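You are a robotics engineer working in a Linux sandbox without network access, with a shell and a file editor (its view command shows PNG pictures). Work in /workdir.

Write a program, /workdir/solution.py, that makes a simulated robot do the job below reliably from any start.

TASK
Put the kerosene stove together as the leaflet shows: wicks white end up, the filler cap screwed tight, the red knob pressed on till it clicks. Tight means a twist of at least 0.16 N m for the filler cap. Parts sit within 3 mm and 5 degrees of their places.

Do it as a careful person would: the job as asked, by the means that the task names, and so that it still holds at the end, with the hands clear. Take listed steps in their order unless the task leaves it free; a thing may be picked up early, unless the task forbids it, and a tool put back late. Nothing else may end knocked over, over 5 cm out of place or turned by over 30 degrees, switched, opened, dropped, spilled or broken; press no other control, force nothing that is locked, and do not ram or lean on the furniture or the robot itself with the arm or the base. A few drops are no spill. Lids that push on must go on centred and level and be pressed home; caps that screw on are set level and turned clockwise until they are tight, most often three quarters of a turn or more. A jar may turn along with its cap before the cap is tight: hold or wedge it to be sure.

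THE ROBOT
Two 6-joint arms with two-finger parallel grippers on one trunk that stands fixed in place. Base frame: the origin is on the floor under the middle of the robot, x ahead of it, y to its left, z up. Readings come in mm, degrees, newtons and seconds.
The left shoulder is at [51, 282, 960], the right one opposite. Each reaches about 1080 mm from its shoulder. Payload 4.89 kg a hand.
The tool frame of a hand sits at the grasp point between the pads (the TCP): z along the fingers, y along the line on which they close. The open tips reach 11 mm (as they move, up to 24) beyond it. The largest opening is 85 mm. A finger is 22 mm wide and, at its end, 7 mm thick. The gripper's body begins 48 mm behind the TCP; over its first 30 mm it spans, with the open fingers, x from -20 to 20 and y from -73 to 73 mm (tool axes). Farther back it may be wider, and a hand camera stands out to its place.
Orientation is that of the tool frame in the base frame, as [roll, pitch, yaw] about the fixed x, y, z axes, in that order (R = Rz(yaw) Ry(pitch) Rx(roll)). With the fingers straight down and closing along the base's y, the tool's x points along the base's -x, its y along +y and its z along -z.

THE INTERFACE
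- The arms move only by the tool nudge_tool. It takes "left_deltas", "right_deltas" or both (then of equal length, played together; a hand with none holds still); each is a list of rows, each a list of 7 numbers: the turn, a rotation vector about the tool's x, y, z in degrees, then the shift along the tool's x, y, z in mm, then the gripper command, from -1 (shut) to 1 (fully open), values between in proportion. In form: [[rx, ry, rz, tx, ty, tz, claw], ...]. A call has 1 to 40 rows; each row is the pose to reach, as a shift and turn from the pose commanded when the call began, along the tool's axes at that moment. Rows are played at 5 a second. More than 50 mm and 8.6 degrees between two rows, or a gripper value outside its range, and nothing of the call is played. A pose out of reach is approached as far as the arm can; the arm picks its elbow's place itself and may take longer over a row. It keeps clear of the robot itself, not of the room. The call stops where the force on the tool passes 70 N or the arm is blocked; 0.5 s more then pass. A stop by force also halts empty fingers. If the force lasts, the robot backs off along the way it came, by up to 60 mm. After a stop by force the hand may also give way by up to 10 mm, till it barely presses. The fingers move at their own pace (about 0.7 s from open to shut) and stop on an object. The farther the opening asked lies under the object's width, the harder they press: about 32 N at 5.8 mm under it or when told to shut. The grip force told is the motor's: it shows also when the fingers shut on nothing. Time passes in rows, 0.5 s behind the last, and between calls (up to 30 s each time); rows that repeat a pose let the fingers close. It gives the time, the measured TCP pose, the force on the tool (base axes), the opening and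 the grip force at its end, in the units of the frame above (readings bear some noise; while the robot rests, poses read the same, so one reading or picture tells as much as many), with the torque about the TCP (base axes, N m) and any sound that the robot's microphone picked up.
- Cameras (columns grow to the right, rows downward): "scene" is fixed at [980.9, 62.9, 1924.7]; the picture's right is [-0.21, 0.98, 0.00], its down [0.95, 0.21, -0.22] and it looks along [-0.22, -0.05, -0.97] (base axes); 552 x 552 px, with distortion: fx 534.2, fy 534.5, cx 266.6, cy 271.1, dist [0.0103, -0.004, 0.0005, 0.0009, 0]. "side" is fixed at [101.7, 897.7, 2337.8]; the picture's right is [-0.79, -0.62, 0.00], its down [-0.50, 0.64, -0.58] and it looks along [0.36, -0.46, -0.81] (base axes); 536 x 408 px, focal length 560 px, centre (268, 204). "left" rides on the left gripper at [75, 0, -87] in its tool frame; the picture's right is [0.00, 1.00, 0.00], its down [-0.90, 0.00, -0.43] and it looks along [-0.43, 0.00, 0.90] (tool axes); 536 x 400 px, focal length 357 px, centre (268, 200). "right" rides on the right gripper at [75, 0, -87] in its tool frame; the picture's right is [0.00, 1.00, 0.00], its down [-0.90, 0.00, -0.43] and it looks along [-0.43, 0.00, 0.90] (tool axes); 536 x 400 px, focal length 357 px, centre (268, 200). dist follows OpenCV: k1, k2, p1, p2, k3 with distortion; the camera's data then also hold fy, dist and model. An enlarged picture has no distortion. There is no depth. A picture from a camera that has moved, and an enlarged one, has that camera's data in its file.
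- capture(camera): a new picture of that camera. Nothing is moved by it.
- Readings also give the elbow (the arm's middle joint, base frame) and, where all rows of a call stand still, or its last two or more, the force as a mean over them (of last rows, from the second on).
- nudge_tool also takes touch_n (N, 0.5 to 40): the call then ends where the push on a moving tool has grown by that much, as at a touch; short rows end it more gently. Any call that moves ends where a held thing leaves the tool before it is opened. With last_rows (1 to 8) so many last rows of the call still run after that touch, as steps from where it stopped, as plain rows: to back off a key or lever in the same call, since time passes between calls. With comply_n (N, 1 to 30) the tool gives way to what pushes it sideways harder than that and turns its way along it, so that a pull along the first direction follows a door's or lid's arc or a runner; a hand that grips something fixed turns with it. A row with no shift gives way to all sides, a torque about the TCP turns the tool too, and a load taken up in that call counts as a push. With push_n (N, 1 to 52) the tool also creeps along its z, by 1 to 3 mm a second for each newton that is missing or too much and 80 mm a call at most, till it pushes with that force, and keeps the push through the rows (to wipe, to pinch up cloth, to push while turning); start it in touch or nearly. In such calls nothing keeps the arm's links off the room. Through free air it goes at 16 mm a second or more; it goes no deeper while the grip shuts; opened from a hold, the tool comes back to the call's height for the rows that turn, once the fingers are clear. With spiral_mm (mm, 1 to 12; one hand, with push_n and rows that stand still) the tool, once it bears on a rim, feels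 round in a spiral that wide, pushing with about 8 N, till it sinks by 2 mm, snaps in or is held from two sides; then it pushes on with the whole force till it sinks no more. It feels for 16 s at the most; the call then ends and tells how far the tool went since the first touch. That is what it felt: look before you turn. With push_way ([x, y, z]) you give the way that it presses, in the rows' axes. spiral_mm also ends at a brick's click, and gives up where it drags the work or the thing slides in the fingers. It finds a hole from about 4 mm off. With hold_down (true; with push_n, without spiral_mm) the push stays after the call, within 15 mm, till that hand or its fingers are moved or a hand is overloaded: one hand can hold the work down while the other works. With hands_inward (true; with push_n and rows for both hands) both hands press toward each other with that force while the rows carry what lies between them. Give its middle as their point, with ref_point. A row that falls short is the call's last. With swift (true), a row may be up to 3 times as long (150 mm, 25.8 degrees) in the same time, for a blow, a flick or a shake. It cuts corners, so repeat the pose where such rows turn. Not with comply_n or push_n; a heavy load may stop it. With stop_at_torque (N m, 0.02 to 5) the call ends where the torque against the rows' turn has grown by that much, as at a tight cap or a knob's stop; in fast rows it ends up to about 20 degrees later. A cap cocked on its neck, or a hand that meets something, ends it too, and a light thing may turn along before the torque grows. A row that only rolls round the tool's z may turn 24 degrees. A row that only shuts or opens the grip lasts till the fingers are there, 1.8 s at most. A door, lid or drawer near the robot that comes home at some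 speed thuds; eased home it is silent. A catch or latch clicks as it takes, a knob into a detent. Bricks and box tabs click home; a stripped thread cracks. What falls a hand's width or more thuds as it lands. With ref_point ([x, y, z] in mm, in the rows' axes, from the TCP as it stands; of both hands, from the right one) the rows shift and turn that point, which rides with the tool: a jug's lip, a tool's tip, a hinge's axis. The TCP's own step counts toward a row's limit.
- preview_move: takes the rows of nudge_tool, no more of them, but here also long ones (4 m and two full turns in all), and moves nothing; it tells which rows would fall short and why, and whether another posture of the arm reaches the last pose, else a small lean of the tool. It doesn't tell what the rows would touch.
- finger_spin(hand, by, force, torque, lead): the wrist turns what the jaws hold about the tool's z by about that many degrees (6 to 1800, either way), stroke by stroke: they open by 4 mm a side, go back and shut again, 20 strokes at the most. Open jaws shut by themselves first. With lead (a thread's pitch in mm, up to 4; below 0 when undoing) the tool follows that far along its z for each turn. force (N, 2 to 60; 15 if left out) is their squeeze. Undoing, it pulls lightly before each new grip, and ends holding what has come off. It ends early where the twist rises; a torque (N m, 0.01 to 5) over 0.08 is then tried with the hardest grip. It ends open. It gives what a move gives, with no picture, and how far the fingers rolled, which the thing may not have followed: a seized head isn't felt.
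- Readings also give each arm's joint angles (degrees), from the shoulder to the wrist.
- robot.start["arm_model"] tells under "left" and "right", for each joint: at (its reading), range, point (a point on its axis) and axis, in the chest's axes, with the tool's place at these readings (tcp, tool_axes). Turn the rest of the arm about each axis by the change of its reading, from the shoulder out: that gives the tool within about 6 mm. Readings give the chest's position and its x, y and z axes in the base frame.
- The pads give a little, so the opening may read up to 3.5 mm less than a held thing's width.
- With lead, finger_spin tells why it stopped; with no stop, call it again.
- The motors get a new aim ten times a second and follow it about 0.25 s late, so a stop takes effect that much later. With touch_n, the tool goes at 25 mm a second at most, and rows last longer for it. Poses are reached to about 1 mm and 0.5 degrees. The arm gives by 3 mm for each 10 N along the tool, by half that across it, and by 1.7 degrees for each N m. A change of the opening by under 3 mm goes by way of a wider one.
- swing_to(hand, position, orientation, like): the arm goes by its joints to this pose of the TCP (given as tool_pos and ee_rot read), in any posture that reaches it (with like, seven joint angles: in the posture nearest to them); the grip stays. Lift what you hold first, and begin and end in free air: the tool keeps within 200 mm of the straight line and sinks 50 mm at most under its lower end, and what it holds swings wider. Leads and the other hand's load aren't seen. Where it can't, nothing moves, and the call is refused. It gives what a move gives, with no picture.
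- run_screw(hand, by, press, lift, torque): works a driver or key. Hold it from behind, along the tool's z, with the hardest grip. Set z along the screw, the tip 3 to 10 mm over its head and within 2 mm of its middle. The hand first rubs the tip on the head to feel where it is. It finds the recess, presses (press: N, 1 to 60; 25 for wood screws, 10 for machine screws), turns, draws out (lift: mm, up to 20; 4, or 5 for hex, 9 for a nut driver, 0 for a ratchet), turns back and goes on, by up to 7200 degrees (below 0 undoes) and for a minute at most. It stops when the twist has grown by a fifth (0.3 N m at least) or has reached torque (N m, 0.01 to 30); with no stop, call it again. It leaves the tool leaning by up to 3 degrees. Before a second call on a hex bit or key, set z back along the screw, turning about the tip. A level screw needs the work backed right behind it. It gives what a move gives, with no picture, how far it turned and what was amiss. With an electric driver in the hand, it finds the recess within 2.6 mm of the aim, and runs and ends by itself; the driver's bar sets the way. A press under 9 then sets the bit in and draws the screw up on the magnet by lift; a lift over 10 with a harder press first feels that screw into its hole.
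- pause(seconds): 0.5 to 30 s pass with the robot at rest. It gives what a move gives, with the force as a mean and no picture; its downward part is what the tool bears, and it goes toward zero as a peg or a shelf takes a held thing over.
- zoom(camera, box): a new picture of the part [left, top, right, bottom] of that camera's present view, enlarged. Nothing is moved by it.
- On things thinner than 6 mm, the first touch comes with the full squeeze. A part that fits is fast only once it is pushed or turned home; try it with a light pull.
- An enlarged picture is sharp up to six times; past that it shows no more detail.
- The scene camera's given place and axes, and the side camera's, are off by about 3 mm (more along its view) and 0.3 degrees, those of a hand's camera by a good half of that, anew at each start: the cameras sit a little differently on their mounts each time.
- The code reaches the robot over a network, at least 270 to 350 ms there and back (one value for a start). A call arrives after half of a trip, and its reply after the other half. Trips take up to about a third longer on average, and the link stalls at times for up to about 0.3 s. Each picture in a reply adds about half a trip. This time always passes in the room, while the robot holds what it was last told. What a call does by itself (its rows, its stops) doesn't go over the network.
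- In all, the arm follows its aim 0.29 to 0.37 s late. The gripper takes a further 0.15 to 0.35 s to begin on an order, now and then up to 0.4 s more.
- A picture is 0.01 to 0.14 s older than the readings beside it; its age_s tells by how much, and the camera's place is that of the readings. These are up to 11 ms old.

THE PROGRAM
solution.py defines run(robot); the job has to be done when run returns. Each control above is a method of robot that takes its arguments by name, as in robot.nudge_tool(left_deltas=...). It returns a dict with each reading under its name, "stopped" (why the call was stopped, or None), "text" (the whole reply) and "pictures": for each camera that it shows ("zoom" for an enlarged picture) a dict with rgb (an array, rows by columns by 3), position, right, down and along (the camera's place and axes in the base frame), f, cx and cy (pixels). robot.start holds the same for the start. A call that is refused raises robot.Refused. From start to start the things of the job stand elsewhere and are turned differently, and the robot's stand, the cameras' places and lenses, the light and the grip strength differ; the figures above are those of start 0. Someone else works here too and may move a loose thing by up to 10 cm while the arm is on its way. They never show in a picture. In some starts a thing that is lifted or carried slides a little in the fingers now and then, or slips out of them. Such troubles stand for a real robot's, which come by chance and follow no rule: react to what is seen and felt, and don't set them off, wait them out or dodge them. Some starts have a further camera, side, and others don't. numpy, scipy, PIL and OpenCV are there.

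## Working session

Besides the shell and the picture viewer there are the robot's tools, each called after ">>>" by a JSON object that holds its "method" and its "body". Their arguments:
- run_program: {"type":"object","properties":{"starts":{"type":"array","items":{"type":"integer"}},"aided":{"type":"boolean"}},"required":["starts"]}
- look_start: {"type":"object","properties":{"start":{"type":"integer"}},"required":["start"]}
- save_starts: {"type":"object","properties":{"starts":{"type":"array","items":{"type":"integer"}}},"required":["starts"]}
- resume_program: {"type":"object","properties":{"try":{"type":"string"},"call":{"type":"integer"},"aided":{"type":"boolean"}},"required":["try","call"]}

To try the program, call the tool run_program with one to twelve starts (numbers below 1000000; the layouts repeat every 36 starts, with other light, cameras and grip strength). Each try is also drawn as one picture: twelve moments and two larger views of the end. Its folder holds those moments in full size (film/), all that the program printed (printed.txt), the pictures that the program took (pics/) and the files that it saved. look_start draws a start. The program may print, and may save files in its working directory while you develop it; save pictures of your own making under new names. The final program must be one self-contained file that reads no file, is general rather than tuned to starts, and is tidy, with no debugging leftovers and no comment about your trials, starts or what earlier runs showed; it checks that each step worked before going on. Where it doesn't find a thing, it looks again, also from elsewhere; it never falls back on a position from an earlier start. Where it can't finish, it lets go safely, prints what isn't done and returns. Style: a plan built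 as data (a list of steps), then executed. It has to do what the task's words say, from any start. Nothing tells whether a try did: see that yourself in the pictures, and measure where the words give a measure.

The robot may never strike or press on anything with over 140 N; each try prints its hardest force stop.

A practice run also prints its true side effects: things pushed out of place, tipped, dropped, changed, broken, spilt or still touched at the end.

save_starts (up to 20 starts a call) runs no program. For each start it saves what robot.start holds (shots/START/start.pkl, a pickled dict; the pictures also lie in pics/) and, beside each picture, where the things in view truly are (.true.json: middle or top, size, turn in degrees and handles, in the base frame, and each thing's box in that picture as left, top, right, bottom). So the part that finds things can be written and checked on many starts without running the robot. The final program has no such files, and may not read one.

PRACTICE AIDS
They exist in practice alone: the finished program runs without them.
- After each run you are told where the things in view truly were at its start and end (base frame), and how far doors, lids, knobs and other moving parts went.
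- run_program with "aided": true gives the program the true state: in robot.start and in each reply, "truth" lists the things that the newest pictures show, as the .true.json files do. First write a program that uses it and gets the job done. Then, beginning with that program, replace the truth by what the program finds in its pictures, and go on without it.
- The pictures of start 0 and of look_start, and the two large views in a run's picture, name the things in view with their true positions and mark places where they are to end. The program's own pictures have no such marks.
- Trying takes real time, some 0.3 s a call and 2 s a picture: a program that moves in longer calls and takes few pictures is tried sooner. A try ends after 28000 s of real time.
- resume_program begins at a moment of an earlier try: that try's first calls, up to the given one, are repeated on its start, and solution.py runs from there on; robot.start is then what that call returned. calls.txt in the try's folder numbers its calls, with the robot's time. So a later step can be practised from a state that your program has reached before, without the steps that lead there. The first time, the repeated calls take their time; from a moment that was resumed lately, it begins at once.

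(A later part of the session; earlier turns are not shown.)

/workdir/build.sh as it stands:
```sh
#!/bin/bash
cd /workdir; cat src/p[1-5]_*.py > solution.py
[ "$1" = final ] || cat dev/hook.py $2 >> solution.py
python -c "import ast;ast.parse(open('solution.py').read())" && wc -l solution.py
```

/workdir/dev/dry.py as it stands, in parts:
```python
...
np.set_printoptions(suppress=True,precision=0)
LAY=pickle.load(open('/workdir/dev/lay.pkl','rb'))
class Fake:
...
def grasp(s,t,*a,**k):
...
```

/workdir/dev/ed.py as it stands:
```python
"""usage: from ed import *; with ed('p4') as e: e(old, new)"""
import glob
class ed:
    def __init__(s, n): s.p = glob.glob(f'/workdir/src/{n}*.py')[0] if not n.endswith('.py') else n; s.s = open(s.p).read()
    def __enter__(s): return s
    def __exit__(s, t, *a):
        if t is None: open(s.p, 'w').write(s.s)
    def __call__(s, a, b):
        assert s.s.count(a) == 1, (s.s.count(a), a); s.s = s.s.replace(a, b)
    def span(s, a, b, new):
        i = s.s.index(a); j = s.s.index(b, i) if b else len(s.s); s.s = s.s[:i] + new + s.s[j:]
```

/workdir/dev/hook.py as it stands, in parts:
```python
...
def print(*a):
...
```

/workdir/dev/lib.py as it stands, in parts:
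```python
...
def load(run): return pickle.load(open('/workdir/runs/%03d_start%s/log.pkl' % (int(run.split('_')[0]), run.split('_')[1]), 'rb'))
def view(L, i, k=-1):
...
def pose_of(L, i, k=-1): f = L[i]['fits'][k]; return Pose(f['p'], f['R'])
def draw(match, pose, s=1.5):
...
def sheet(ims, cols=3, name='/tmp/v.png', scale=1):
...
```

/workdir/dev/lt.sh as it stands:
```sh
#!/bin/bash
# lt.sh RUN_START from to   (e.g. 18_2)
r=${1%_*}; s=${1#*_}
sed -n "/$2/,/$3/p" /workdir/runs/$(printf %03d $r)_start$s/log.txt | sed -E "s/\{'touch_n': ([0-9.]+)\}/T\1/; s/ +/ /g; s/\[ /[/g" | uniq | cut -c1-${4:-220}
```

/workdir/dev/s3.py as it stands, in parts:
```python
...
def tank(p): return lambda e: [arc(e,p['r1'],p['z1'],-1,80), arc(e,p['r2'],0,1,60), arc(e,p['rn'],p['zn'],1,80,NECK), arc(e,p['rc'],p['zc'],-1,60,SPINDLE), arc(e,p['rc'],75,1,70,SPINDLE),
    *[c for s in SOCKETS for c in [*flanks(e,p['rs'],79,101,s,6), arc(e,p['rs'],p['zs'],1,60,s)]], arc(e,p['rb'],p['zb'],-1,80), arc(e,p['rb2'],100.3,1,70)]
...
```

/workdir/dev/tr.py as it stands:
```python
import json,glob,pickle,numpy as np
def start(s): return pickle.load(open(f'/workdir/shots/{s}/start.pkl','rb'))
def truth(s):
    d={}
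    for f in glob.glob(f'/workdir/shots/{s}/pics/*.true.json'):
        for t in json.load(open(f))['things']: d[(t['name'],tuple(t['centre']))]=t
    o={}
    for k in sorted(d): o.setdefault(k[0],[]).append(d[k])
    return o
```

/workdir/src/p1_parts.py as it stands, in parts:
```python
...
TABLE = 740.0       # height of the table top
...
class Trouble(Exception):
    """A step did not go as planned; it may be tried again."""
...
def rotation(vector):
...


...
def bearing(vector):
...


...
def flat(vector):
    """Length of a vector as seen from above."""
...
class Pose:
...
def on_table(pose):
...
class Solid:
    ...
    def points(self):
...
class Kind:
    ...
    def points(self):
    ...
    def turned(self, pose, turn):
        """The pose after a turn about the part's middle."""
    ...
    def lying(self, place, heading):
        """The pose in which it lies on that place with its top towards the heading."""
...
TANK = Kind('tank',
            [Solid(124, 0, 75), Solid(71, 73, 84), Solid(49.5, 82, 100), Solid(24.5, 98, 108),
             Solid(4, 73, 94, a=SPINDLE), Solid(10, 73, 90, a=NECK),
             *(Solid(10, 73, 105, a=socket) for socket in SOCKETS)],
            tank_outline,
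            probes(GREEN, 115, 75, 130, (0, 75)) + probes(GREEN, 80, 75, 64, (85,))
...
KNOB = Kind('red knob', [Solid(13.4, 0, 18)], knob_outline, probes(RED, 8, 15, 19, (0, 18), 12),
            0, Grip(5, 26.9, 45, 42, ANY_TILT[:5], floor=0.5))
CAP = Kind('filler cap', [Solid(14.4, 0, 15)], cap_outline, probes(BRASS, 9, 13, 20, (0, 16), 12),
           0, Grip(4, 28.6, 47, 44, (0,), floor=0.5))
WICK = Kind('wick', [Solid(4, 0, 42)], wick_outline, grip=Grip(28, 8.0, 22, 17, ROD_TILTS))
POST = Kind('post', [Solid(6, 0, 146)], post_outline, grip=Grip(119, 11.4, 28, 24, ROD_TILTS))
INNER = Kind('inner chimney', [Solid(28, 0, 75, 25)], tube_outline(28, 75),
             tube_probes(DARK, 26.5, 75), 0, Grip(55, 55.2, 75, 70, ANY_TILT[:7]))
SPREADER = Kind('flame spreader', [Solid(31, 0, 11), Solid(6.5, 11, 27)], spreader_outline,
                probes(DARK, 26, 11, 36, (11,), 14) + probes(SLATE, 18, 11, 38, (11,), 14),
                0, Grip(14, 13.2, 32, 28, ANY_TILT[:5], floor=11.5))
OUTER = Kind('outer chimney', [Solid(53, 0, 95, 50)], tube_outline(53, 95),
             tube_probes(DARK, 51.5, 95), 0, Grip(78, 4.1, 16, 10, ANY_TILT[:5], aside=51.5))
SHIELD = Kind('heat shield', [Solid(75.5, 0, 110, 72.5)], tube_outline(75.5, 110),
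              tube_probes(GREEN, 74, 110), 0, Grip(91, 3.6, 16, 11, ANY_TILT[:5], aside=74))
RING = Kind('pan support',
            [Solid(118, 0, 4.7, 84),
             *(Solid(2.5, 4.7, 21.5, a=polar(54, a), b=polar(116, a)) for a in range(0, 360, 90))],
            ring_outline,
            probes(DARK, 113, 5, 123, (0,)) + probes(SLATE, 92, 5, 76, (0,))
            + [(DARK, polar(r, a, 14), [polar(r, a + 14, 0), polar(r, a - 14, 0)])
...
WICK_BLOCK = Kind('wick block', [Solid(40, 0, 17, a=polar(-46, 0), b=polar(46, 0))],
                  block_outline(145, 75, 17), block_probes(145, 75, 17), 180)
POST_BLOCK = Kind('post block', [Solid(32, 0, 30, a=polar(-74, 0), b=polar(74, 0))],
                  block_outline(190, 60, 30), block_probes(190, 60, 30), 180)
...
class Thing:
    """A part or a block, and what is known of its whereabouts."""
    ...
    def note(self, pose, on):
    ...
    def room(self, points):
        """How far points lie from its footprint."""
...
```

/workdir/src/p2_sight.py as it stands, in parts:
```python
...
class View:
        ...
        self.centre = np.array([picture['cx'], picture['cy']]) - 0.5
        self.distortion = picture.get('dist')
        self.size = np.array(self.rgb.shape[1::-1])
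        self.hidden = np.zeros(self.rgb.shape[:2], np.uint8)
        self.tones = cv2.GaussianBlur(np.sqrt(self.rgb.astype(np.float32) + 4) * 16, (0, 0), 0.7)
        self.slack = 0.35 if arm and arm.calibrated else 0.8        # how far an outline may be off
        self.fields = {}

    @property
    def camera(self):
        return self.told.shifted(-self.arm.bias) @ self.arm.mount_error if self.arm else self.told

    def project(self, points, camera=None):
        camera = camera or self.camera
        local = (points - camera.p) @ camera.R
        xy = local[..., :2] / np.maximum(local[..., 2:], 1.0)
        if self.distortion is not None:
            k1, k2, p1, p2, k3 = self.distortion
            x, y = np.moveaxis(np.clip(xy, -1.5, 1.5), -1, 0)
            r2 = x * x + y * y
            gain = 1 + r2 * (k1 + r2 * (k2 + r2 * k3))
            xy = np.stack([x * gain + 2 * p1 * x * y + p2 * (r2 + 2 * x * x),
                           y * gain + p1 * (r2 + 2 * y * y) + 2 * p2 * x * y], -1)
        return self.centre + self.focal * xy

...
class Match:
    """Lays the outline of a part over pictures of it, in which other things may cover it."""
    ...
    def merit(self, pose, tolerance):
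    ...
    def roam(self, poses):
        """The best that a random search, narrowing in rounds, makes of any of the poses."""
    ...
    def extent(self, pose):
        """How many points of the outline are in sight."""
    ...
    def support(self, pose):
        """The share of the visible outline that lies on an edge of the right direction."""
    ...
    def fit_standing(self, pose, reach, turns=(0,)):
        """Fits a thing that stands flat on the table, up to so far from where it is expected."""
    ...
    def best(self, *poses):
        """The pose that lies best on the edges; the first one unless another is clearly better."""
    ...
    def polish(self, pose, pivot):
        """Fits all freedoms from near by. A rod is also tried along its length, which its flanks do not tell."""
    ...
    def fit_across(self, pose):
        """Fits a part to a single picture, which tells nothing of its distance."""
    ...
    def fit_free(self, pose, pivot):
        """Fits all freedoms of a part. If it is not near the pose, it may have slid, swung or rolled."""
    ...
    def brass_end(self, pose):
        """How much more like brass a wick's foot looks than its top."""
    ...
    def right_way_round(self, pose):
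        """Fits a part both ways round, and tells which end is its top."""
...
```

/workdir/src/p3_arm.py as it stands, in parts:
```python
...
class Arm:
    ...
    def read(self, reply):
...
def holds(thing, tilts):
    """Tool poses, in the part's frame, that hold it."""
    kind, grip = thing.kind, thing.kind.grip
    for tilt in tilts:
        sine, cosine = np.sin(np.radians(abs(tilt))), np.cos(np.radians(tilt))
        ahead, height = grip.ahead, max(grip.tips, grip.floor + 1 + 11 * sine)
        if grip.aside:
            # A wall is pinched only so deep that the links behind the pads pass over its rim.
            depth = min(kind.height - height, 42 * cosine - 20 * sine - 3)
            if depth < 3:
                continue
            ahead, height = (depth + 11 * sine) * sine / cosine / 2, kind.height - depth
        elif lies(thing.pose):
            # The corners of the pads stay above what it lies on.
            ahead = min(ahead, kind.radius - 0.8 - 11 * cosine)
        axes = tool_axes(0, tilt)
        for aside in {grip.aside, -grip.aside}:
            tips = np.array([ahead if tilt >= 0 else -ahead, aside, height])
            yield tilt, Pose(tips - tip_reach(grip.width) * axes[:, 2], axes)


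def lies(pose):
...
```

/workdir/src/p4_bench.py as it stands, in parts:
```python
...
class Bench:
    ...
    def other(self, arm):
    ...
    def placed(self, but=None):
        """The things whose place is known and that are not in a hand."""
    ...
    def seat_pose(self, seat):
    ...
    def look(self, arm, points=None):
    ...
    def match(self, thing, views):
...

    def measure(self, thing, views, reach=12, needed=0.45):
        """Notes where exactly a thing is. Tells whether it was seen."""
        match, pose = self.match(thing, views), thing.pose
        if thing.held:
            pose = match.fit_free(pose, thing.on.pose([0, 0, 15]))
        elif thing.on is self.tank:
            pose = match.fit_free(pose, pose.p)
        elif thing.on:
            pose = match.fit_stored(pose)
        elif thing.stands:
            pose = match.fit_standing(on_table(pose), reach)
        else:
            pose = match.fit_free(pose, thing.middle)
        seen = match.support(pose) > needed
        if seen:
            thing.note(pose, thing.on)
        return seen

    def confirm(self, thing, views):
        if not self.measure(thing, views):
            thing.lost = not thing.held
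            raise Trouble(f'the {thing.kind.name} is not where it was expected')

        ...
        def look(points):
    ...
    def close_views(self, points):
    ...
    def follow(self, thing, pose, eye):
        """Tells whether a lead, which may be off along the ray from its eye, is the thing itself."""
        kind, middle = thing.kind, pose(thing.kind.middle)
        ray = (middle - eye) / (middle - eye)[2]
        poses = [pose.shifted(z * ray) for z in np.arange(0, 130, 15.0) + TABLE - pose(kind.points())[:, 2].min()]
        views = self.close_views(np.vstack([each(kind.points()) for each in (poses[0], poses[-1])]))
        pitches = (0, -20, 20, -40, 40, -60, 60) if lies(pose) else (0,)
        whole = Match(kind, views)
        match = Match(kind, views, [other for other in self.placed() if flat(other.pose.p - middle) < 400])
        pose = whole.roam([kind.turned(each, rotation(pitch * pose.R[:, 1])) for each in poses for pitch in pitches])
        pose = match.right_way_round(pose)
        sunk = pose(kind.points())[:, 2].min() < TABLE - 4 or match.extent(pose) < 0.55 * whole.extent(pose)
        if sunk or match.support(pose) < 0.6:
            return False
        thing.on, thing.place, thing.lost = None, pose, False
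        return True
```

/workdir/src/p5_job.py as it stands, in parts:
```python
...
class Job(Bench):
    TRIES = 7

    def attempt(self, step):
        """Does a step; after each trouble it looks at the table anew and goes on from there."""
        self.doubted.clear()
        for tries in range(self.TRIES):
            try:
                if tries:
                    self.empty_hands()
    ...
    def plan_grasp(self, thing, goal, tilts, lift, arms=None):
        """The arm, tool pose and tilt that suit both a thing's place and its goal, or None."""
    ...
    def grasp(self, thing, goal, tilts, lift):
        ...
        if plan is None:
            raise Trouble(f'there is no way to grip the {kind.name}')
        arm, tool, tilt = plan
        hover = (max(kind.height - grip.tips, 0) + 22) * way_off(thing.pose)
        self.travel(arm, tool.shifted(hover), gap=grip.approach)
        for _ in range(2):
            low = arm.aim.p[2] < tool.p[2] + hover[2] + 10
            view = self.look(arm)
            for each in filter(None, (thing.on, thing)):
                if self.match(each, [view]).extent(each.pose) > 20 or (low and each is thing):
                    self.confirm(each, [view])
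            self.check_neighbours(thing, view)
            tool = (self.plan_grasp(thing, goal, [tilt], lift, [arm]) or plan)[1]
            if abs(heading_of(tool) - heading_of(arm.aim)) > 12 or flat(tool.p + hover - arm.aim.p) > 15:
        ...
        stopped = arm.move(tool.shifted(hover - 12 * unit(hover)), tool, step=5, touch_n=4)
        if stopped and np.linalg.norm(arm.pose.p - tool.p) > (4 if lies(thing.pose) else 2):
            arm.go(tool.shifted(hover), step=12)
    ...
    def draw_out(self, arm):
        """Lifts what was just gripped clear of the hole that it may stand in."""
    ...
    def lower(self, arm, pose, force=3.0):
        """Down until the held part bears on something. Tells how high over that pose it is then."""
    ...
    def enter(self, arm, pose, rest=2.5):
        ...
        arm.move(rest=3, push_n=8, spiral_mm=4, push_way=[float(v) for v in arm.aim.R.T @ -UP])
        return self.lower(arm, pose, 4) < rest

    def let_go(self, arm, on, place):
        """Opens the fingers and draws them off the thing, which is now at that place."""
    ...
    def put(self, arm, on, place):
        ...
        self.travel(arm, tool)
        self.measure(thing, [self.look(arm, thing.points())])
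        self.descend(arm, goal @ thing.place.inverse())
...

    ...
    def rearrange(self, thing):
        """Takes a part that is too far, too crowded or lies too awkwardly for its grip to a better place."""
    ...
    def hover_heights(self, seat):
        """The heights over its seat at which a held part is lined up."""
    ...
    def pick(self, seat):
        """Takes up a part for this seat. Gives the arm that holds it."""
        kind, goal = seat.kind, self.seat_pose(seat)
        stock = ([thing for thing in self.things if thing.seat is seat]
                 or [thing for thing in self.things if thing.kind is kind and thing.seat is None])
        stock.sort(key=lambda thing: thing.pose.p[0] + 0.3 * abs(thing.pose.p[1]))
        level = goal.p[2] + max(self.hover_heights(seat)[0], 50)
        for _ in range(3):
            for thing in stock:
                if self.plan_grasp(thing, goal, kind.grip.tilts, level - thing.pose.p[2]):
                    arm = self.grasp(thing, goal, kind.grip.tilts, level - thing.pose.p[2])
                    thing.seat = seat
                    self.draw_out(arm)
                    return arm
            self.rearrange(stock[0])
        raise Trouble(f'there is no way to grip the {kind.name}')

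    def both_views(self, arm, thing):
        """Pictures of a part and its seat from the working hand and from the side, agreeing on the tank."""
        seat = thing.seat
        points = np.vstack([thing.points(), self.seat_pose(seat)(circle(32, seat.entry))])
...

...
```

```bash
cd /workdir && cat > /tmp/e.py <<'EOF'
import sys; sys.path.insert(0,'/workdir/dev')
from ed import *
with ed('p4') as e:
    e("""            pose = match.fit_standing(on_table(pose), reach)
        else:
            pose = match.fit_free(pose, thing.middle)
""","""            pose = match.fit_standing(on_table(pose), 12)
        elif len(views) == 1:
            pose = match.fit_across(pose)
        else:
            pose = match.fit_free(pose, thing.middle)
""")
    e("def measure(self, thing, views, reach=12, needed=0.45):", "def measure(self, thing, views, needed=0.45):")
    e("""        pose = match.right_way_round(pose)
        sunk = pose(kind.points())[:, 2].min() < TABLE - 4 or match.extent(pose) < 0.55 * whole.extent(pose)
        if sunk or match.support(pose) < 0.6:
            return False
""","""        pose = match.right_way_round(pose)
        for _ in range(2):
            pose = match.best(pose, match.right_way_round(match.roam([pose])))
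        sunk = pose(kind.points())[:, 2].min() < TABLE - 4 or match.extent(pose) < 0.55 * whole.extent(pose)
        if sunk or match.support(pose) < 0.6 or (kind is WICK and match.brass_end(pose) < 0.3):
            return False
""")
with ed('p5') as e:
    e("TRIES = 7", "TRIES = 12")
    e("""        kind, grip = thing.kind, thing.kind.grip
        plan = self.plan_grasp(thing, goal, tilts, lift)
""","""        kind, grip = thing.kind, thing.kind.grip
        if thing.astray:
            self.confirm(thing, self.close_views(thing.points()), needed=0.6)
        plan = self.plan_grasp(thing, goal, tilts, lift)
""")
    e("""            for each in filter(None, (thing.on, thing)):
                if self.match(each, [view]).extent(each.pose) > 20 or (low and each is thing):
""","""            for each in filter(None, (thing.on, thing)) if low else [thing.on or thing]:
                if self.match(each, [view]).extent(each.pose) > 20 or (low and each is thing):
""")
    e("> (4 if lies(thing.pose) else 2):", "> 4:")
    e("self.measure(thing, [self.look(arm, thing.points())])", "self.measure(thing, [self.look(arm, thing.points())], needed=0.7)")
with ed('p4') as e:
    e("""    def confirm(self, thing, views):
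        if not self.measure(thing, views):""","""    def confirm(self, thing, views, needed=0.45):
        if not self.measure(thing, views, needed):""")
with ed('p1') as e:
    e('''    @property
    def middle(self):
        return self.pose(self.kind.middle)
''','''    @property
    def astray(self):
        """Whether it lies or leans where it fell."""
        return self.on is None and not self.stands

    @property
    def middle(self):
        return self.pose(self.kind.middle)
''')
EOF
python /tmp/e.py && dev/lt.sh 24_2 "put wick 5" "END" 170 | head -150
```

```text
== put wick 5 in (325s real, call 169)
 170r t430 n8 [778.2 -194.9 905.9] F[-0.6 -0.8 -1.5] g22.5/0 
 see wick block [66] 1.00/38 [759.3 -245.7 740.0 lean 0.0 yaw 87.8]
 see wick [66] 0.74/42 [780.7 -192.5 745.0 lean 0.8 yaw 87.8]
 see tank [66] 0.87/104 [816.9 -8.0 740.0 lean 0.0 yaw -178.2]
 see heat shield [66] 0.98/46 [978.4 -250.5 740.0 lean 0.0 yaw 0.0]
 see flame spreader [66] 0.74/97 [849.7 -264.8 740.0 lean 0.0 yaw 0.0]
 172r t435 n16 [778.1 -195.8 831.7] F[-0.5 -0.6 -0.3] g22.5/0 T4 
 see wick block [67] 0.94/32 [759.2 -245.5 740.0 lean 0.0 yaw 87.9]
 see wick [67] 0.83/42 [780.4 -192.1 745.0 lean 1.0 yaw 87.9]
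 see flame spreader [67] 0.75/97 [849.5 -264.7 740.0 lean 0.0 yaw 0.0]
 174r t439 n9 [777.6 -194.3 796.9] F[-0.8 0.5 0.5] g22.5/0 T4 
 175r t441 n2 [777.6 -194.3 797.1] F[0.4 0.1 0. ] g7.5/33 
 GRASP wick right head 48 tilt 9 gap 7.5 hold [4.5 0. 51.8]
 176r t443 n6 [777.4 -194.1 828.6] F[1.2 0.1 -0.5] g7.5/33 T12 
 177r t445 n4 [777.9 -194.2 933.4] F[0.5 -0.4 -0.2] g0.0/18 
put wick 5 in: the wick slipped out of the fingers
 178l t446 n12 [682. 230.7 1091. ] F[0.8 0.2 -0.2] g85.3/0 stopped in row 1 (right hand): the held thing left the tool; the commanded pose is now the measured one
 179l t449 n12 [401.1 330.6 1040.9] F[-0.7 0.4 0.2] g85.3/0 
 180r t451 n3 [778.2 -195.6 1019.1] F[1. 0. 0.2] g0.0/27 
 181r t454 n15 [400.4 -328.6 1039.7] F[0.4 -0.2 0.7] g0.0/27 
 see tank [69] 0.90/488 [817.1 -8.0 740.0 lean 0.0 yaw -178.3]
 see heat shield [70] 0.98/132 [978.2 -250.8 740.0 lean 0.0 yaw 0.0]
 see pan support [71] 0.94/218 [973.4 290.5 740.0 lean 0.0 yaw 6.4]
 see wick block [72] 1.00/44 [759.0 -246.1 740.0 lean 0.0 yaw 87.8]
 see post block [73] 1.00/39 [721.6 328.3 740.0 lean 0.0 yaw 89.7]
 see flame spreader [74] 0.91/97 [849.9 -264.9 740.0 lean 0.0 yaw 0.0]
 see outer chimney [75] 0.94/132 [1066.6 -460.8 740.0 lean 0.0 yaw 0.0]
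 see inner chimney [76] 0.81/112 [869.4 -467.6 740.0 lean 0.0 yaw 0.0]
 191r t466 n14 [760.3 -200.6 1037. ] F[0.1 -0.3 0.2] g85.2/0 
 193r t469 n8 [663.9 -131.9 1019. ] F[0.6 -0.2 0.1] g85.2/0 
 195r t473 n14 [717.8 -308.7 1022.5] F[-0.1 0.2 0.4] g85.2/0 
 see wick [77, 78, 79] 0.75/126 [780.0 -192.8 745.0 lean 0.2 yaw 87.8]
found wick on wick block [779 -192 765] lean 0 to -150 
 197r t479 n9 [779.1 -194.9 890.4] F[0.7 -0.9 -0.1] g21.9/0 
 see wick block [80] 0.97/38 [759.0 -245.8 740.0 lean 0.0 yaw 87.8]
 see wick [80] 0.74/42 [780.2 -192.7 745.0 lean 1.7 yaw 87.8]
 see tank [80] 0.81/70 [816.6 -7.9 740.0 lean 0.0 yaw -178.3]
 see heat shield [80] 1.00/38 [978.3 -250.5 740.0 lean 0.0 yaw 0.0]
 see flame spreader [80] 0.78/97 [849.5 -264.9 740.0 lean 0.0 yaw 0.0]
 199r t484 n13 [776. -195.1 832.8] F[-0.3 -0.2 -0.8] g21.9/0 T4 
 see wick block [81] 0.97/32 [759.1 -245.7 740.0 lean 0.0 yaw 87.8]
 see wick [81] 0.83/42 [780.2 -192.3 745.0 lean 2.1 yaw 87.8]
 see flame spreader [81] 0.79/97 [849.4 -264.8 740.0 lean 0.0 yaw 0.0]
 201r t488 n9 [776.9 -196.1 796.6] F[0.8 0.4 -0.2] g21.9/0 T4 
 202r t489 n2 [776.9 -196.1 795.7] F[0. -0.2 -0.6] g7.4/33 
 GRASP wick right head 47 tilt 10 gap 7.4 hold [4.2 0. 51.7]
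 203r t492 n6 [776.2 -196.4 827.7] F[0.9 0.5 0.2] g7.4/32 T12 
 204r t494 n4 [777. -195.4 933.7] F[-0.3 -0.9 0.4] g0.0/26 stopped in row 4 (right hand): the held thing left the tool; the commanded pose is now the measured one
put wick 5 in: the wick slipped out of the fingers
 205r t495 n3 [777.1 -196.7 1018.8] F[0.3 -0.2 0.2] g0.0/26 
 206r t499 n15 [400. -328.5 1041.1] F[0. 0.5 0.9] g0.0/26 
 see tank [83] 0.91/492 [817.1 -8.0 740.0 lean 0.0 yaw -178.3]
 see heat shield [84] 0.98/132 [978.2 -250.8 740.0 lean 0.0 yaw 0.0]
 see pan support [85] 0.94/218 [973.4 290.5 740.0 lean 0.0 yaw 6.4]
 see wick block [86] 1.00/44 [758.8 -246.1 740.0 lean 0.0 yaw 88.0]
 see post block [87] 1.00/39 [721.6 328.3 740.0 lean 0.0 yaw 89.6]
 see flame spreader [88] 0.91/97 [849.9 -264.9 740.0 lean 0.0 yaw 0.0]
 see outer chimney [89] 0.95/132 [1066.6 -460.8 740.0 lean 0.0 yaw 0.0]
 see inner chimney [90] 0.82/112 [869.4 -467.5 740.0 lean 0.0 yaw 0.0]
 216r t510 n14 [761.7 -201. 1035.3] F[0.2 -0.6 -0.2] g85.2/0 
 218r t513 n8 [662.5 -132.4 1019.6] F[-0.2 -0.1 0.5] g85.2/0 
 220r t517 n14 [719.1 -309.1 1020.8] F[-0.4 0.3 0.2] g85.2/0 
 see wick [91, 92, 93] 0.29/126 [780.0 -191.5 745.0 lean 7.4 yaw 88.1]
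 222r t522 n12 [399.3 -332.1 1038.6] F[0.3 0.1 0.6] g85.2/0 
 LEAD 94 [833. -240.] 0.59 [753.5 -205.8 744.0 lean 90.0 yaw -24.4]
 LEAD 95 [713. -240.] 0.69 [741.5 -209.8 744.0 lean 90.0 yaw -24.4]
 LEAD 96 [833. -120.] 0.57 [754.0 -182.0 744.0 lean 90.0 yaw 15.4]
 LEAD 97 [713. -120.] 0.62 [728.0 -180.0 819.0 lean 90.0 yaw 15.4]
 LEAD 98 [833. -360.] 0.41 [773.3 -307.4 744.0 lean 90.0 yaw -36.0]
 LEAD 99 [953. -240.] 0.40 [1015.0 -190.0 815.0 lean 0.0 yaw 0.0]
 LEAD 100 [713. -360.] 0.35 [724.0 -321.0 744.0 lean 90.0 yaw -35.1]
 LEAD 101 [953. -120.] 0.37 [897.5 -83.8 744.0 lean 90.0 yaw -24.4]
 LEAD 102 [833. 0.] 0.54 [779.0 6.0 815.0 lean 0.0 yaw 0.0]
 232r t540 n14 [732.5 -194.9 1073.2] F[-0.5 0.4 0.5] g85.2/0 
 234r t543 n8 [632.8 -130.2 1039.2] F[-0.2 0.2 0.9] g85.2/0 
 236r t547 n14 [691. -306.5 1042.6] F[0.2 -0.8 -0.4] g85.2/0 
 see wick [103, 104, 105] 0.38/154 [752.9 -200.5 761.3 lean 95.0 yaw -82.4]
 238r t558 n8 [732.9 -188.9 1074. ] F[-0.3 0.1 0.3] g85.2/0 
 240r t561 n8 [632.5 -125.2 1039.8] F[0.1 0.1 -0.7] g85.2/0 
 242r t565 n14 [693.8 -302. 1042. ] F[0.5 -1.2 -0.8] g85.2/0 
 see wick [106, 107, 108] 0.35/152 [752.3 -200.8 762.3 lean 97.1 yaw -150.6]
 244r t575 n8 [743.5 -190.9 1074.3] F[-0.6 -0.4 0.3] g85.2/0 
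 246r t578 n8 [644. -127.4 1040.3] F[-0.9 -0.3 0.3] g85.2/0 
 248r t582 n14 [703.3 -303.5 1041.1] F[-0.7 0.1 0.2] g85.2/0 
 see wick [109, 110, 111] 0.35/148 [752.2 -200.5 762.0 lean 97.4 yaw 132.2]
 250r t593 n9 [792. -248.5 1051.5] F[-0.6 -0.7 -0.2] g85.2/0 
 LEAD 112 [833. -240.] 0.65 [796.0 -213.0 744.0 lean 90.0 yaw -35.1]
 252r t596 n5 [694.4 -244.8 1055.2] F[-0.2 -0.6 -0.5] g85.2/0 
 LEAD 113 [713. -240.] 0.64 [755.5 -197.8 744.0 lean 90.0 yaw -24.4]
 254r t600 n6 [792.9 -135.5 1050.3] F[0.3 0.7 -0.4] g85.2/0 
 LEAD 114 [833. -120.] 0.56 [817.3 -183.4 819.0 lean 90.0 yaw -36.0]
 256r t603 n5 [697. -129.7 1055.5] F[0.4 0.4 0.2] g85.2/0 
 LEAD 115 [713. -120.] 0.57 [703.9 -75.8 819.0 lean 90.0 yaw 160.9]
 258r t608 n10 [812. -361.2 1057.7] F[-0.3 -0.8 -0.1] g85.2/0 
 LEAD 116 [833. -360.] 0.41 [794.0 -325.0 819.0 lean 90.0 yaw -35.1]
 260r t611 n5 [864.8 -256.8 1042.6] F[-0.9 -1. -0.2] g85.2/0 
 LEAD 117 [953. -240.] 0.45 [970.0 -182.0 744.0 lean 90.0 yaw 15.4]
 262r t615 n8 [693.5 -361.6 1055.8] F[0. -0.3 -0.1] g85.2/0 
 LEAD 118 [713. -360.] 0.44 [710.0 -327.0 819.0 lean 90.0 yaw -35.1]
 264r t620 n10 [847.7 -155.2 1030.4] F[-0.1 -0.4 -0.1] g85.2/0 
 LEAD 119 [953. -120.] 0.42 [908.8 -99.1 819.0 lean 90.0 yaw 56.4]
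 266l t626 n17 [773.2 30.7 1047.8] F[-0.5 -0.7 0.2] g85.3/0 
 LEAD 120 [833. 0.] 0.64 [801.3 -23.4 819.0 lean 90.0 yaw -36.0]
 268r t629 n5 [769.5 -208.7 1073.5] F[0.6 -0.3 0.2] g85.2/0 
 270r t632 n8 [674.1 -140.6 1041.3] F[-0.1 -1.2 -0.2] g85.2/0 
 272r t637 n14 [725.2 -318.5 1040.6] F[0.3 0. 0.9] g85.2/0 
 see wick [121, 122, 123] 0.65/92 [793.8 -216.6 756.7 lean 90.8 yaw -178.5]
found wick on None [794 -195 756] lean 91 to 88 
 274r t656 n24 [800.5 -164.7 900.1] F[1.2 0.5 -0.7] g22.3/0 
 see wick [124] 0.57/58 [793.7 -215.5 763.4 lean 91.5 yaw -175.2]
 see wick [124] 0.60/13 [792.5 -214.7 752.1 lean 98.7 yaw -97.5]
 276r t662 n21 [800. -162. 804.3] F[0. 0.1 0.2] g22.3/0 T4 
 see wick [125] 0.30/8 [794.5 -214.3 751.6 lean 98.6 yaw -98.2]
 see wick [125] 0.40/55 [794.4 -216.4 766.7 lean 104.0 yaw -129.7]
put wick 5 in: the wick is not where it was expected
 278l t667 n17 [400.8 329.4 1041.1] F[0.7 0.6 -0.8] g85.3/0 
 279r t670 n8 [798.2 -161.3 1019.7] F[0.4 -0.1 0.3] g22.3/0 
 280r t674 n18 [398.4 -330.1 1039.1] F[0.6 -0.5 -0.5] g22.3/0 
 see tank [127] 0.90/492 [817.1 -7.9 740.0 lean 0.0 yaw -178.3]
 see heat shield [128] 0.98/132 [978.2 -250.8 740.0 lean 0.0 yaw 0.0]
 see pan support [129] 0.95/218 [973.4 290.5 740.0 lean 0.0 yaw 6.4]
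 see wick block [130] 1.00/44 [758.8 -246.1 740.0 lean 0.0 yaw 88.0]
 see post block [131] 1.00/39 [721.6 328.4 740.0 lean 0.0 yaw 89.6]
 see flame spreader [132] 0.90/97 [849.8 -264.9 740.0 lean 0.0 yaw 0.0]
 see outer chimney [133] 0.95/132 [1066.6 -460.8 740.0 lean 0.0 yaw 0.0]
 see inner chimney [134] 0.81/112 [869.4 -467.6 740.0 lean 0.0 yaw 0.0]
 290r t685 n14 [760.4 -200.1 1035.8] F[-0.5 1.2 0.9] g85.3/0 
 292r t688 n8 [663.7 -131.2 1020.1] F[-1. 0. 0.2] g85.3/0 
 294r t692 n14 [718.2 -311.3 1018.8] F[0.4 -0.1 -0.2] g85.3/0 
 see wick [135, 136, 137] 0.17/126 [778.6 -193.5 745.0 lean 9.6 yaw 88.3]
 296r t696 n12 [398. -330.7 1040.7] F[0.5 0.3 -0.5] g85.3/0 
 LEAD 138 [833. -240.] 0.57 [829.3 -237.4 744.0 lean 90.0 yaw -36.0]
 LEAD 139 [713. -240.] 0.69 [741.5 -209.8 744.0 lean 90.0 yaw -24.4]
 LEAD 140 [833. -120.] 0.57 [754.0 -182.0 744.0 lean 90.0 yaw 15.4]
 LEAD 141 [713. -120.] 0.62 [728.0 -180.0 819.0 lean 90.0 yaw 15.4]
 LEAD 142 [833. -360.] 0.42 [773.3 -307.4 744.0 lean 90.0 yaw -36.0]
 LEAD 143 [953. -240.] 0.40 [1015.0 -190.0 815.0 lean 0.0 yaw 0.0]
 LEAD 144 [713. -360.] 0.35 [724.0 -321.0 744.0 lean 90.0 yaw -35.1]
 LEAD 145 [953. -120.] 0.37 [899.5 -81.8 744.0 lean 90.0 yaw -24.4]
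 LEAD 146 [953. -360.] 0.37 [927.0 -300.0 740.0 lean 0.0 yaw 0.0]
 306r t714 n14 [734.7 -196.6 1073.6] F[0. 0.1 -0.6] g85.3/0 
 308r t717 n8 [632.6 -130.8 1040.2] F[-1.3 -0.7 -0.1] g85.3/0 
 310r t722 n14 [691.9 -306.4 1042.7] F[0. 0.2 0.3] g85.3/0 
 see wick [147, 148, 149] 0.37/154 [752.4 -200.9 761.6 lean 95.3 yaw -76.0]
 312r t731 n8 [733. -188.5 1072.5] F[0.1 -0.3 -0.8] g85.3/0 
 314r t735 n8 [631.9 -124. 1040.4] F[0.3 0.2 -0.5] g85.3/0 
 316r t739 n14 [694.3 -301.3 1040.2] F[0.9 0.4 0.1] g85.3/0 
 see wick [150, 151, 152] 0.37/154 [752.4 -200.7 761.0 lean 93.7 yaw -125.6]
 318r t749 n15 [791. -222.9 1071.9] F[0.1 -0.8 -0.7] g85.3/0 
```

```bash
cd /workdir && cat > /tmp/e.py <<'EOF'
import sys; sys.path.insert(0,'/workdir/dev')
from ed import *
with ed('p4') as e:
    e("""        else:
            pose = match.fit_free(pose, thing.middle)
        seen = match.support(pose) > needed
        if seen:
            thing.note(pose, thing.on)
        return seen
""","""        else:
            return self.make_out(thing, pose, views)
        seen = match.support(pose) > needed
        if seen:
            thing.note(pose, thing.on)
        return seen

    def make_out(self, thing, pose, views):
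        \"\"\"Notes how a thing lies, near that pose and either way round. Tells whether it was seen.\"\"\"
        kind = thing.kind
        match = Match(kind, views, [other for other in self.placed(but=thing) if flat(other.pose.p - pose.p) < 400])
        pose = match.right_way_round(pose)
        for _ in range(3):
            if match.support(pose) < 0.75:
                pose = match.best(pose, match.right_way_round(match.roam([pose])))
        sunk = pose(kind.points())[:, 2].min() < TABLE - 4
        covered = match.extent(pose) < 0.55 * Match(kind, views).extent(pose)
        if sunk or covered or match.support(pose) < 0.6 or (kind is WICK and match.brass_end(pose) < 0.3):
            return False
        thing.on, thing.place, thing.lost = None, pose, False
        return True
""")
    e("""    def confirm(self, thing, views, needed=0.45):
        if not self.measure(thing, views, needed):""","""    def confirm(self, thing, views):
        if not self.measure(thing, views):""")
    e.span("        whole = Match(kind, views)\n", None, """        poses = [kind.turned(each, rotation(pitch * pose.R[:, 1])) for each in poses for pitch in pitches]
        return self.make_out(thing, Match(kind, views).roam(poses), views)
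""")
with ed('p5') as e:
    e("self.confirm(thing, self.close_views(thing.points()), needed=0.6)", "self.confirm(thing, self.close_views(thing.points()))")
    e("""        return self.lower(arm, pose, 4) < rest

""","""        return self.lower(arm, pose, 4) < 9

""")
    e.span("        kind, goal = seat.kind, self.seat_pose(seat)\n        stock =", "    def both_views", """        kind, goal = seat.kind, self.seat_pose(seat)
        free = [thing for thing in self.things if thing.kind is kind and thing.seat in (None, seat)]
        # One that fell on the tank is in the way; any other is easier to grip when the rest are gone.
        stock = [thing for thing in free if self.tank.room(thing.middle) < 0] or free
        stock.sort(key=lambda thing: (thing.on is None, thing.pose.p[0] + 0.3 * abs(thing.pose.p[1])))
        level = goal.p[2] + max(self.hover_heights(seat)[0], 50)
        for _ in range(4):
            for thing in stock:
                if self.plan_grasp(thing, goal, kind.grip.tilts, level - thing.pose.p[2]):
                    arm = self.grasp(thing, goal, kind.grip.tilts, level - thing.pose.p[2])
                    for each in free:
                        each.seat = seat if each is thing else None
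                    self.draw_out(arm)
                    return arm
            self.rearrange(stock[0])
        raise Trouble(f'there is no way to grip the {kind.name}')

""")
EOF
python /tmp/e.py && tail -22 src/p4_bench.py && cat > dev/f1.py <<'EOF'
from lib import *
import time
L = load('24_2')
class B(Bench):
    def __init__(s, L, i):
        K = {k.name: k for k in (TANK, KNOB, CAP, WICK, POST, INNER, SPREADER, OUTER, SHIELD, RING, WICK_BLOCK, POST_BLOCK)}
        s.things = [Thing(K[n], Pose(p, R)) for n, p, R in L[i]['things']]
for ids in ([103,104,105],[106,107,108],[109,110,111],[121,122,123],[147,148,149],[150,151,152]):
    b = B(L, ids[0]); t = Thing(WICK); b.things.append(t)
    views = [view(L, i) for i in ids]; t0 = time.time()
    r = b.make_out(t, pose_of(L, ids[0]), views)
    m = Match(WICK, views, b.placed(but=t))
    print(ids, r, r and (t.middle, round(t.pose.lean), round(bearing(t.pose.R[:, 2])), round(m.support(t.pose), 2), round(m.brass_end(t.pose), 2)), round(time.time() - t0))
EOF
cd dev && python f1.py
```

```text
        alike = [other for other in self.placed() if abs(other.kind.radius - kind.radius) < 2.5]
        best = (0.0, None, eye)
        for place in (tile, tile + 75 * UP):
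            motions = lattice(x=(TILE / 2 + 4, 2), y=(TILE / 2 + 4, 2))
            for other in alike:
                motions = motions[~other.covers(eye, eye + 1.5 * (place + motions[:, :3] - eye), 3)]
            poses = [standing(place, yaw) for yaw in np.arange(0, kind.symmetry or 1, step)]
            if not kind.symmetry:
                poses += [kind.lying(place, heading) for heading in np.arange(0, 180, step)]
            pose = match.search(poses, motions, place, 1.2)
            best = max(best, (match.merit(pose, 1.2), pose, eye), key=lambda lead: lead[0])
        return best

    def follow(self, thing, pose, eye):
        """Tells whether a lead, which may be off along the ray from its eye, is the thing itself."""
        kind, middle = thing.kind, pose(thing.kind.middle)
        ray = (middle - eye) / (middle - eye)[2]
        poses = [pose.shifted(z * ray) for z in np.arange(0, 130, 15.0) + TABLE - pose(kind.points())[:, 2].min()]
        views = self.close_views(np.vstack([each(kind.points()) for each in (poses[0], poses[-1])]))
        pitches = (0, -20, 20, -40, 40, -60, 60) if lies(pose) else (0,)
        poses = [kind.turned(each, rotation(pitch * pose.R[:, 1])) for each in poses for pitch in pitches]
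        return self.make_out(thing, Match(kind, views).roam(poses), views)
[103, 104, 105] True (array([ 758.59, -197.5 ,  761.08]), 89, -164, np.float64(0.89), np.float64(1.27)) 2
[106, 107, 108] True (array([ 758.42, -197.73,  761.25]), 89, -164, np.float64(0.78), np.float64(1.31)) 2
[109, 110, 111] True (array([ 758.49, -197.6 ,  761.34]), 89, -164, np.float64(0.86), np.float64(1.29)) 2
[121, 122, 123] False False 2
[147, 148, 149] False False 3
[150, 151, 152] True (array([ 758.39, -197.69,  761.74]), 90, -164, np.float64(0.8), np.float64(1.3)) 1
```

```bash
cd /workdir/dev && cat > f2.py <<'EOF'
from lib import *
exec(open('f1.py').read().split('for ids')[0])
ids=[147,148,149]
b = B(L, ids[0]); t = Thing(WICK); b.things.append(t)
views = [view(L, i) for i in ids]
m = Match(WICK, views, b.placed(but=t))
p = pose_of(L, ids[0])
def s(p): return (p(WICK.middle), round(p.lean), round(bearing(p.R[:, 2])), round(m.support(p), 2), round(m.brass_end(p), 2), round(m.merit(p,.65),2))
print(s(p))
p = m.right_way_round(p); print(s(p))
for k in range(3):
    q = m.roam([p]); print('roam', s(q)); q = m.right_way_round(q); print('rwr', s(q)); p = m.best(p, q)
true = WICK.lying(np.array([758.5,-197.6,757.2]), -164); print('true', s(true), s(m.polish(true, true(WICK.middle))))
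sheet(draw(m, p, 1) + draw(m, true, 1), 3, scale=0.8)
EOF
python f2.py
```

```text
(array([ 771.44, -192.21,  759.62]), 95, 25, np.float64(0.37), np.float64(0.95), np.float64(0.63))
(array([ 771.44, -192.19,  759.71]), 96, 25, np.float64(0.38), np.float64(0.93), np.float64(0.62))
roam (array([ 771.14, -192.57,  759.8 ]), 95, 24, np.float64(0.29), np.float64(0.95), np.float64(0.65))
rwr (array([ 758.66, -197.82,  760.93]), 87, -158, np.float64(0.4), np.float64(1.3), np.float64(0.62))
roam (array([ 771.14, -192.57,  759.8 ]), 95, 24, np.float64(0.29), np.float64(0.95), np.float64(0.65))
rwr (array([ 758.66, -197.82,  760.93]), 87, -158, np.float64(0.4), np.float64(1.3), np.float64(0.62))
roam (array([ 771.14, -192.57,  759.8 ]), 95, 24, np.float64(0.29), np.float64(0.95), np.float64(0.65))
rwr (array([ 758.66, -197.82,  760.93]), 87, -158, np.float64(0.4), np.float64(1.3), np.float64(0.62))
true (array([ 758.5, -197.6,  761.2]), 90, -164, np.float64(0.75), np.float64(1.26), np.float64(0.85)) (array([ 758.39, -197.8 ,  761.84]), 91, -164, np.float64(0.79), np.float64(1.28), np.float64(0.85))
```

View /tmp/v.png

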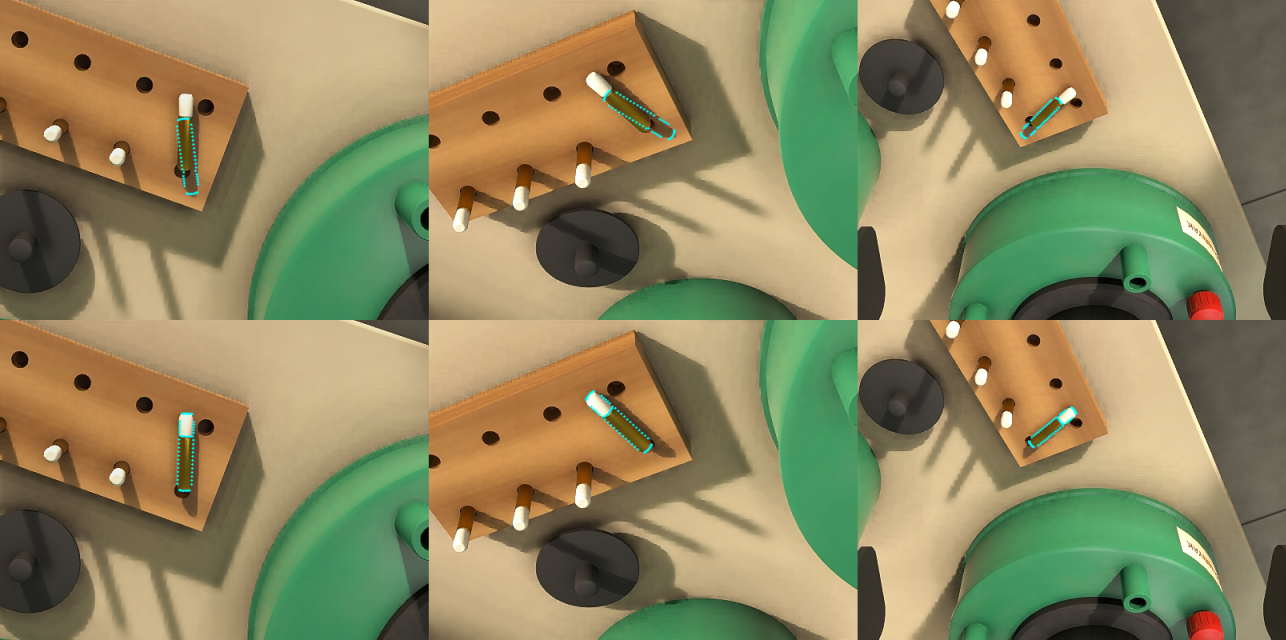

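```bash
cd /workdir && cat > /tmp/e.py <<'EOF'
import sys; sys.path.insert(0,'/workdir/dev')
from ed import *
with ed('p4') as e:
    e("""        pose = match.right_way_round(pose)
        for _ in range(3):
            if match.support(pose) < 0.75:
                pose = match.best(pose, match.right_way_round(match.roam([pose])))
""","""        fits = [match.right_way_round(pose)]
        while len(fits) < 4 and match.support(fits[-1]) < 0.75:
            fits.append(match.right_way_round(match.roam(fits[-1:])))
        pose = match.best(*fits)
""")
EOF
python /tmp/e.py && cd dev && python f1.py && python dry.py "range(0,20,3)" | tail -12; cd ..; ./build.sh dev
```

```text
[103, 104, 105] True (array([ 758.59, -197.5 ,  761.08]), 89, -164, np.float64(0.89), np.float64(1.27)) 2
[106, 107, 108] True (array([ 758.42, -197.73,  761.25]), 89, -164, np.float64(0.78), np.float64(1.31)) 2
[109, 110, 111] True (array([ 758.49, -197.6 ,  761.34]), 89, -164, np.float64(0.86), np.float64(1.29)) 2
[121, 122, 123] False False 3
[147, 148, 149] True (array([ 758.37, -197.8 ,  761.84]), 91, -164, np.float64(0.8), np.float64(1.28)) 3
[150, 151, 152] True (array([ 758.39, -197.69,  761.74]), 90, -164, np.float64(0.8), np.float64(1.3)) 2
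0 red k:r0/-10>27 fille:l0/-20>-73 tank:l0/-13>-13[815.   1.] inner:r0/-10>17 flame:r8/0>17 outer:r8/-10>17!13 heat :r8/-20>17 post:l0/-3>-23 post:l22/7>-23 post:l15/7>-13 post:l0/17>-13 pan s:l0/0>-3 | rows 1848 calls 234 pics 57 spare 5 17s
3 tank:r8/14>14[808. -10.] red k:r15/-20>24 fille:r0/10>-46 inner:r0/-20>24 flame:r0/0>24 outer:r8/-10>24!13 heat :r8/-20>14 post:l0/-6>-16 post:l0/-6>-16 post:l8/4>-26 post:l22/4>-26 pan s:l0/9>24 | rows 1856 calls 229 pics 58 spare 5 24s
6 tank:l15/-20>-20[812.   2.] red k:r0/-50>20 fille:l0/-10>-70 inner:r0/-10>20 flame:r8/10>20 outer:r22/-10>20!18 heat :r8/-20>20 post:l0/8>-30 post:l22/8>-20 post:l8/8>-20 post:l0/18>-20 pan s:l0/-3>-0 | rows 1833 calls 231 pics 59 spare 6 24s
9 red k:r0/-10>30 fille:l0/-10>-70 tank:l0/-10>-10[755. 102.] inner:r8/0>30 flame:r8/0>30 outer:r8/-10>20!13 heat :r8/-10>20 post:l0/3>-20 post:l8/3>-20 post:l0/13>-10 post:l0/13>-10 pan s:l0/-15>0 | rows 1866 calls 235 pics 59 spare 6 23s
12 tank:l8/-14>-14[799.  25.] red k:r0/0>26 fille:l0/-10>-64 inner:r0/-10>26 flame:r8/0>26 outer:r15/-10>16!18 heat :r0/-10>-4 post:l0/7>-24 post:l22/7>-24 post:l8/17>-14 post:l0/17>-14 pan s:l0/27>6 | rows 1957 calls 240 pics 58 spare 5 22s
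15 tank:l8/-17>23[808.   9.] tank:l0/-17>-7[808.   9.] red k:r0/-10>23 fille:l0/-10>33 inner:r0/10>23 flame:r8/0>23 outer:r57/-10>-10 outer:r8/-10>13!13 heat :r8/-20>13 post:l0/7>-27 post:l15/7>-27 post:l22/17>-17 post:l0/17>-17 pan s:l0/21>-37 | rows 2001 calls 257 pics 61 spare 6 18s
18 tank:r15/16>46[911. -20.] red k:r0/-50>16 fille:l0/-20>-34 inner:r15/-20>16 flame:r22/20>16 outer:r22/-20>16!18 heat :r22/-10>16 post:r15/40>16 post:l50/-0>-14 post:l22/-0>-14 post:l8/10>-24 pan s:l22/3>36 | rows 1982 calls 237 pics 58 spare 5 25s
1883 solution.py
```

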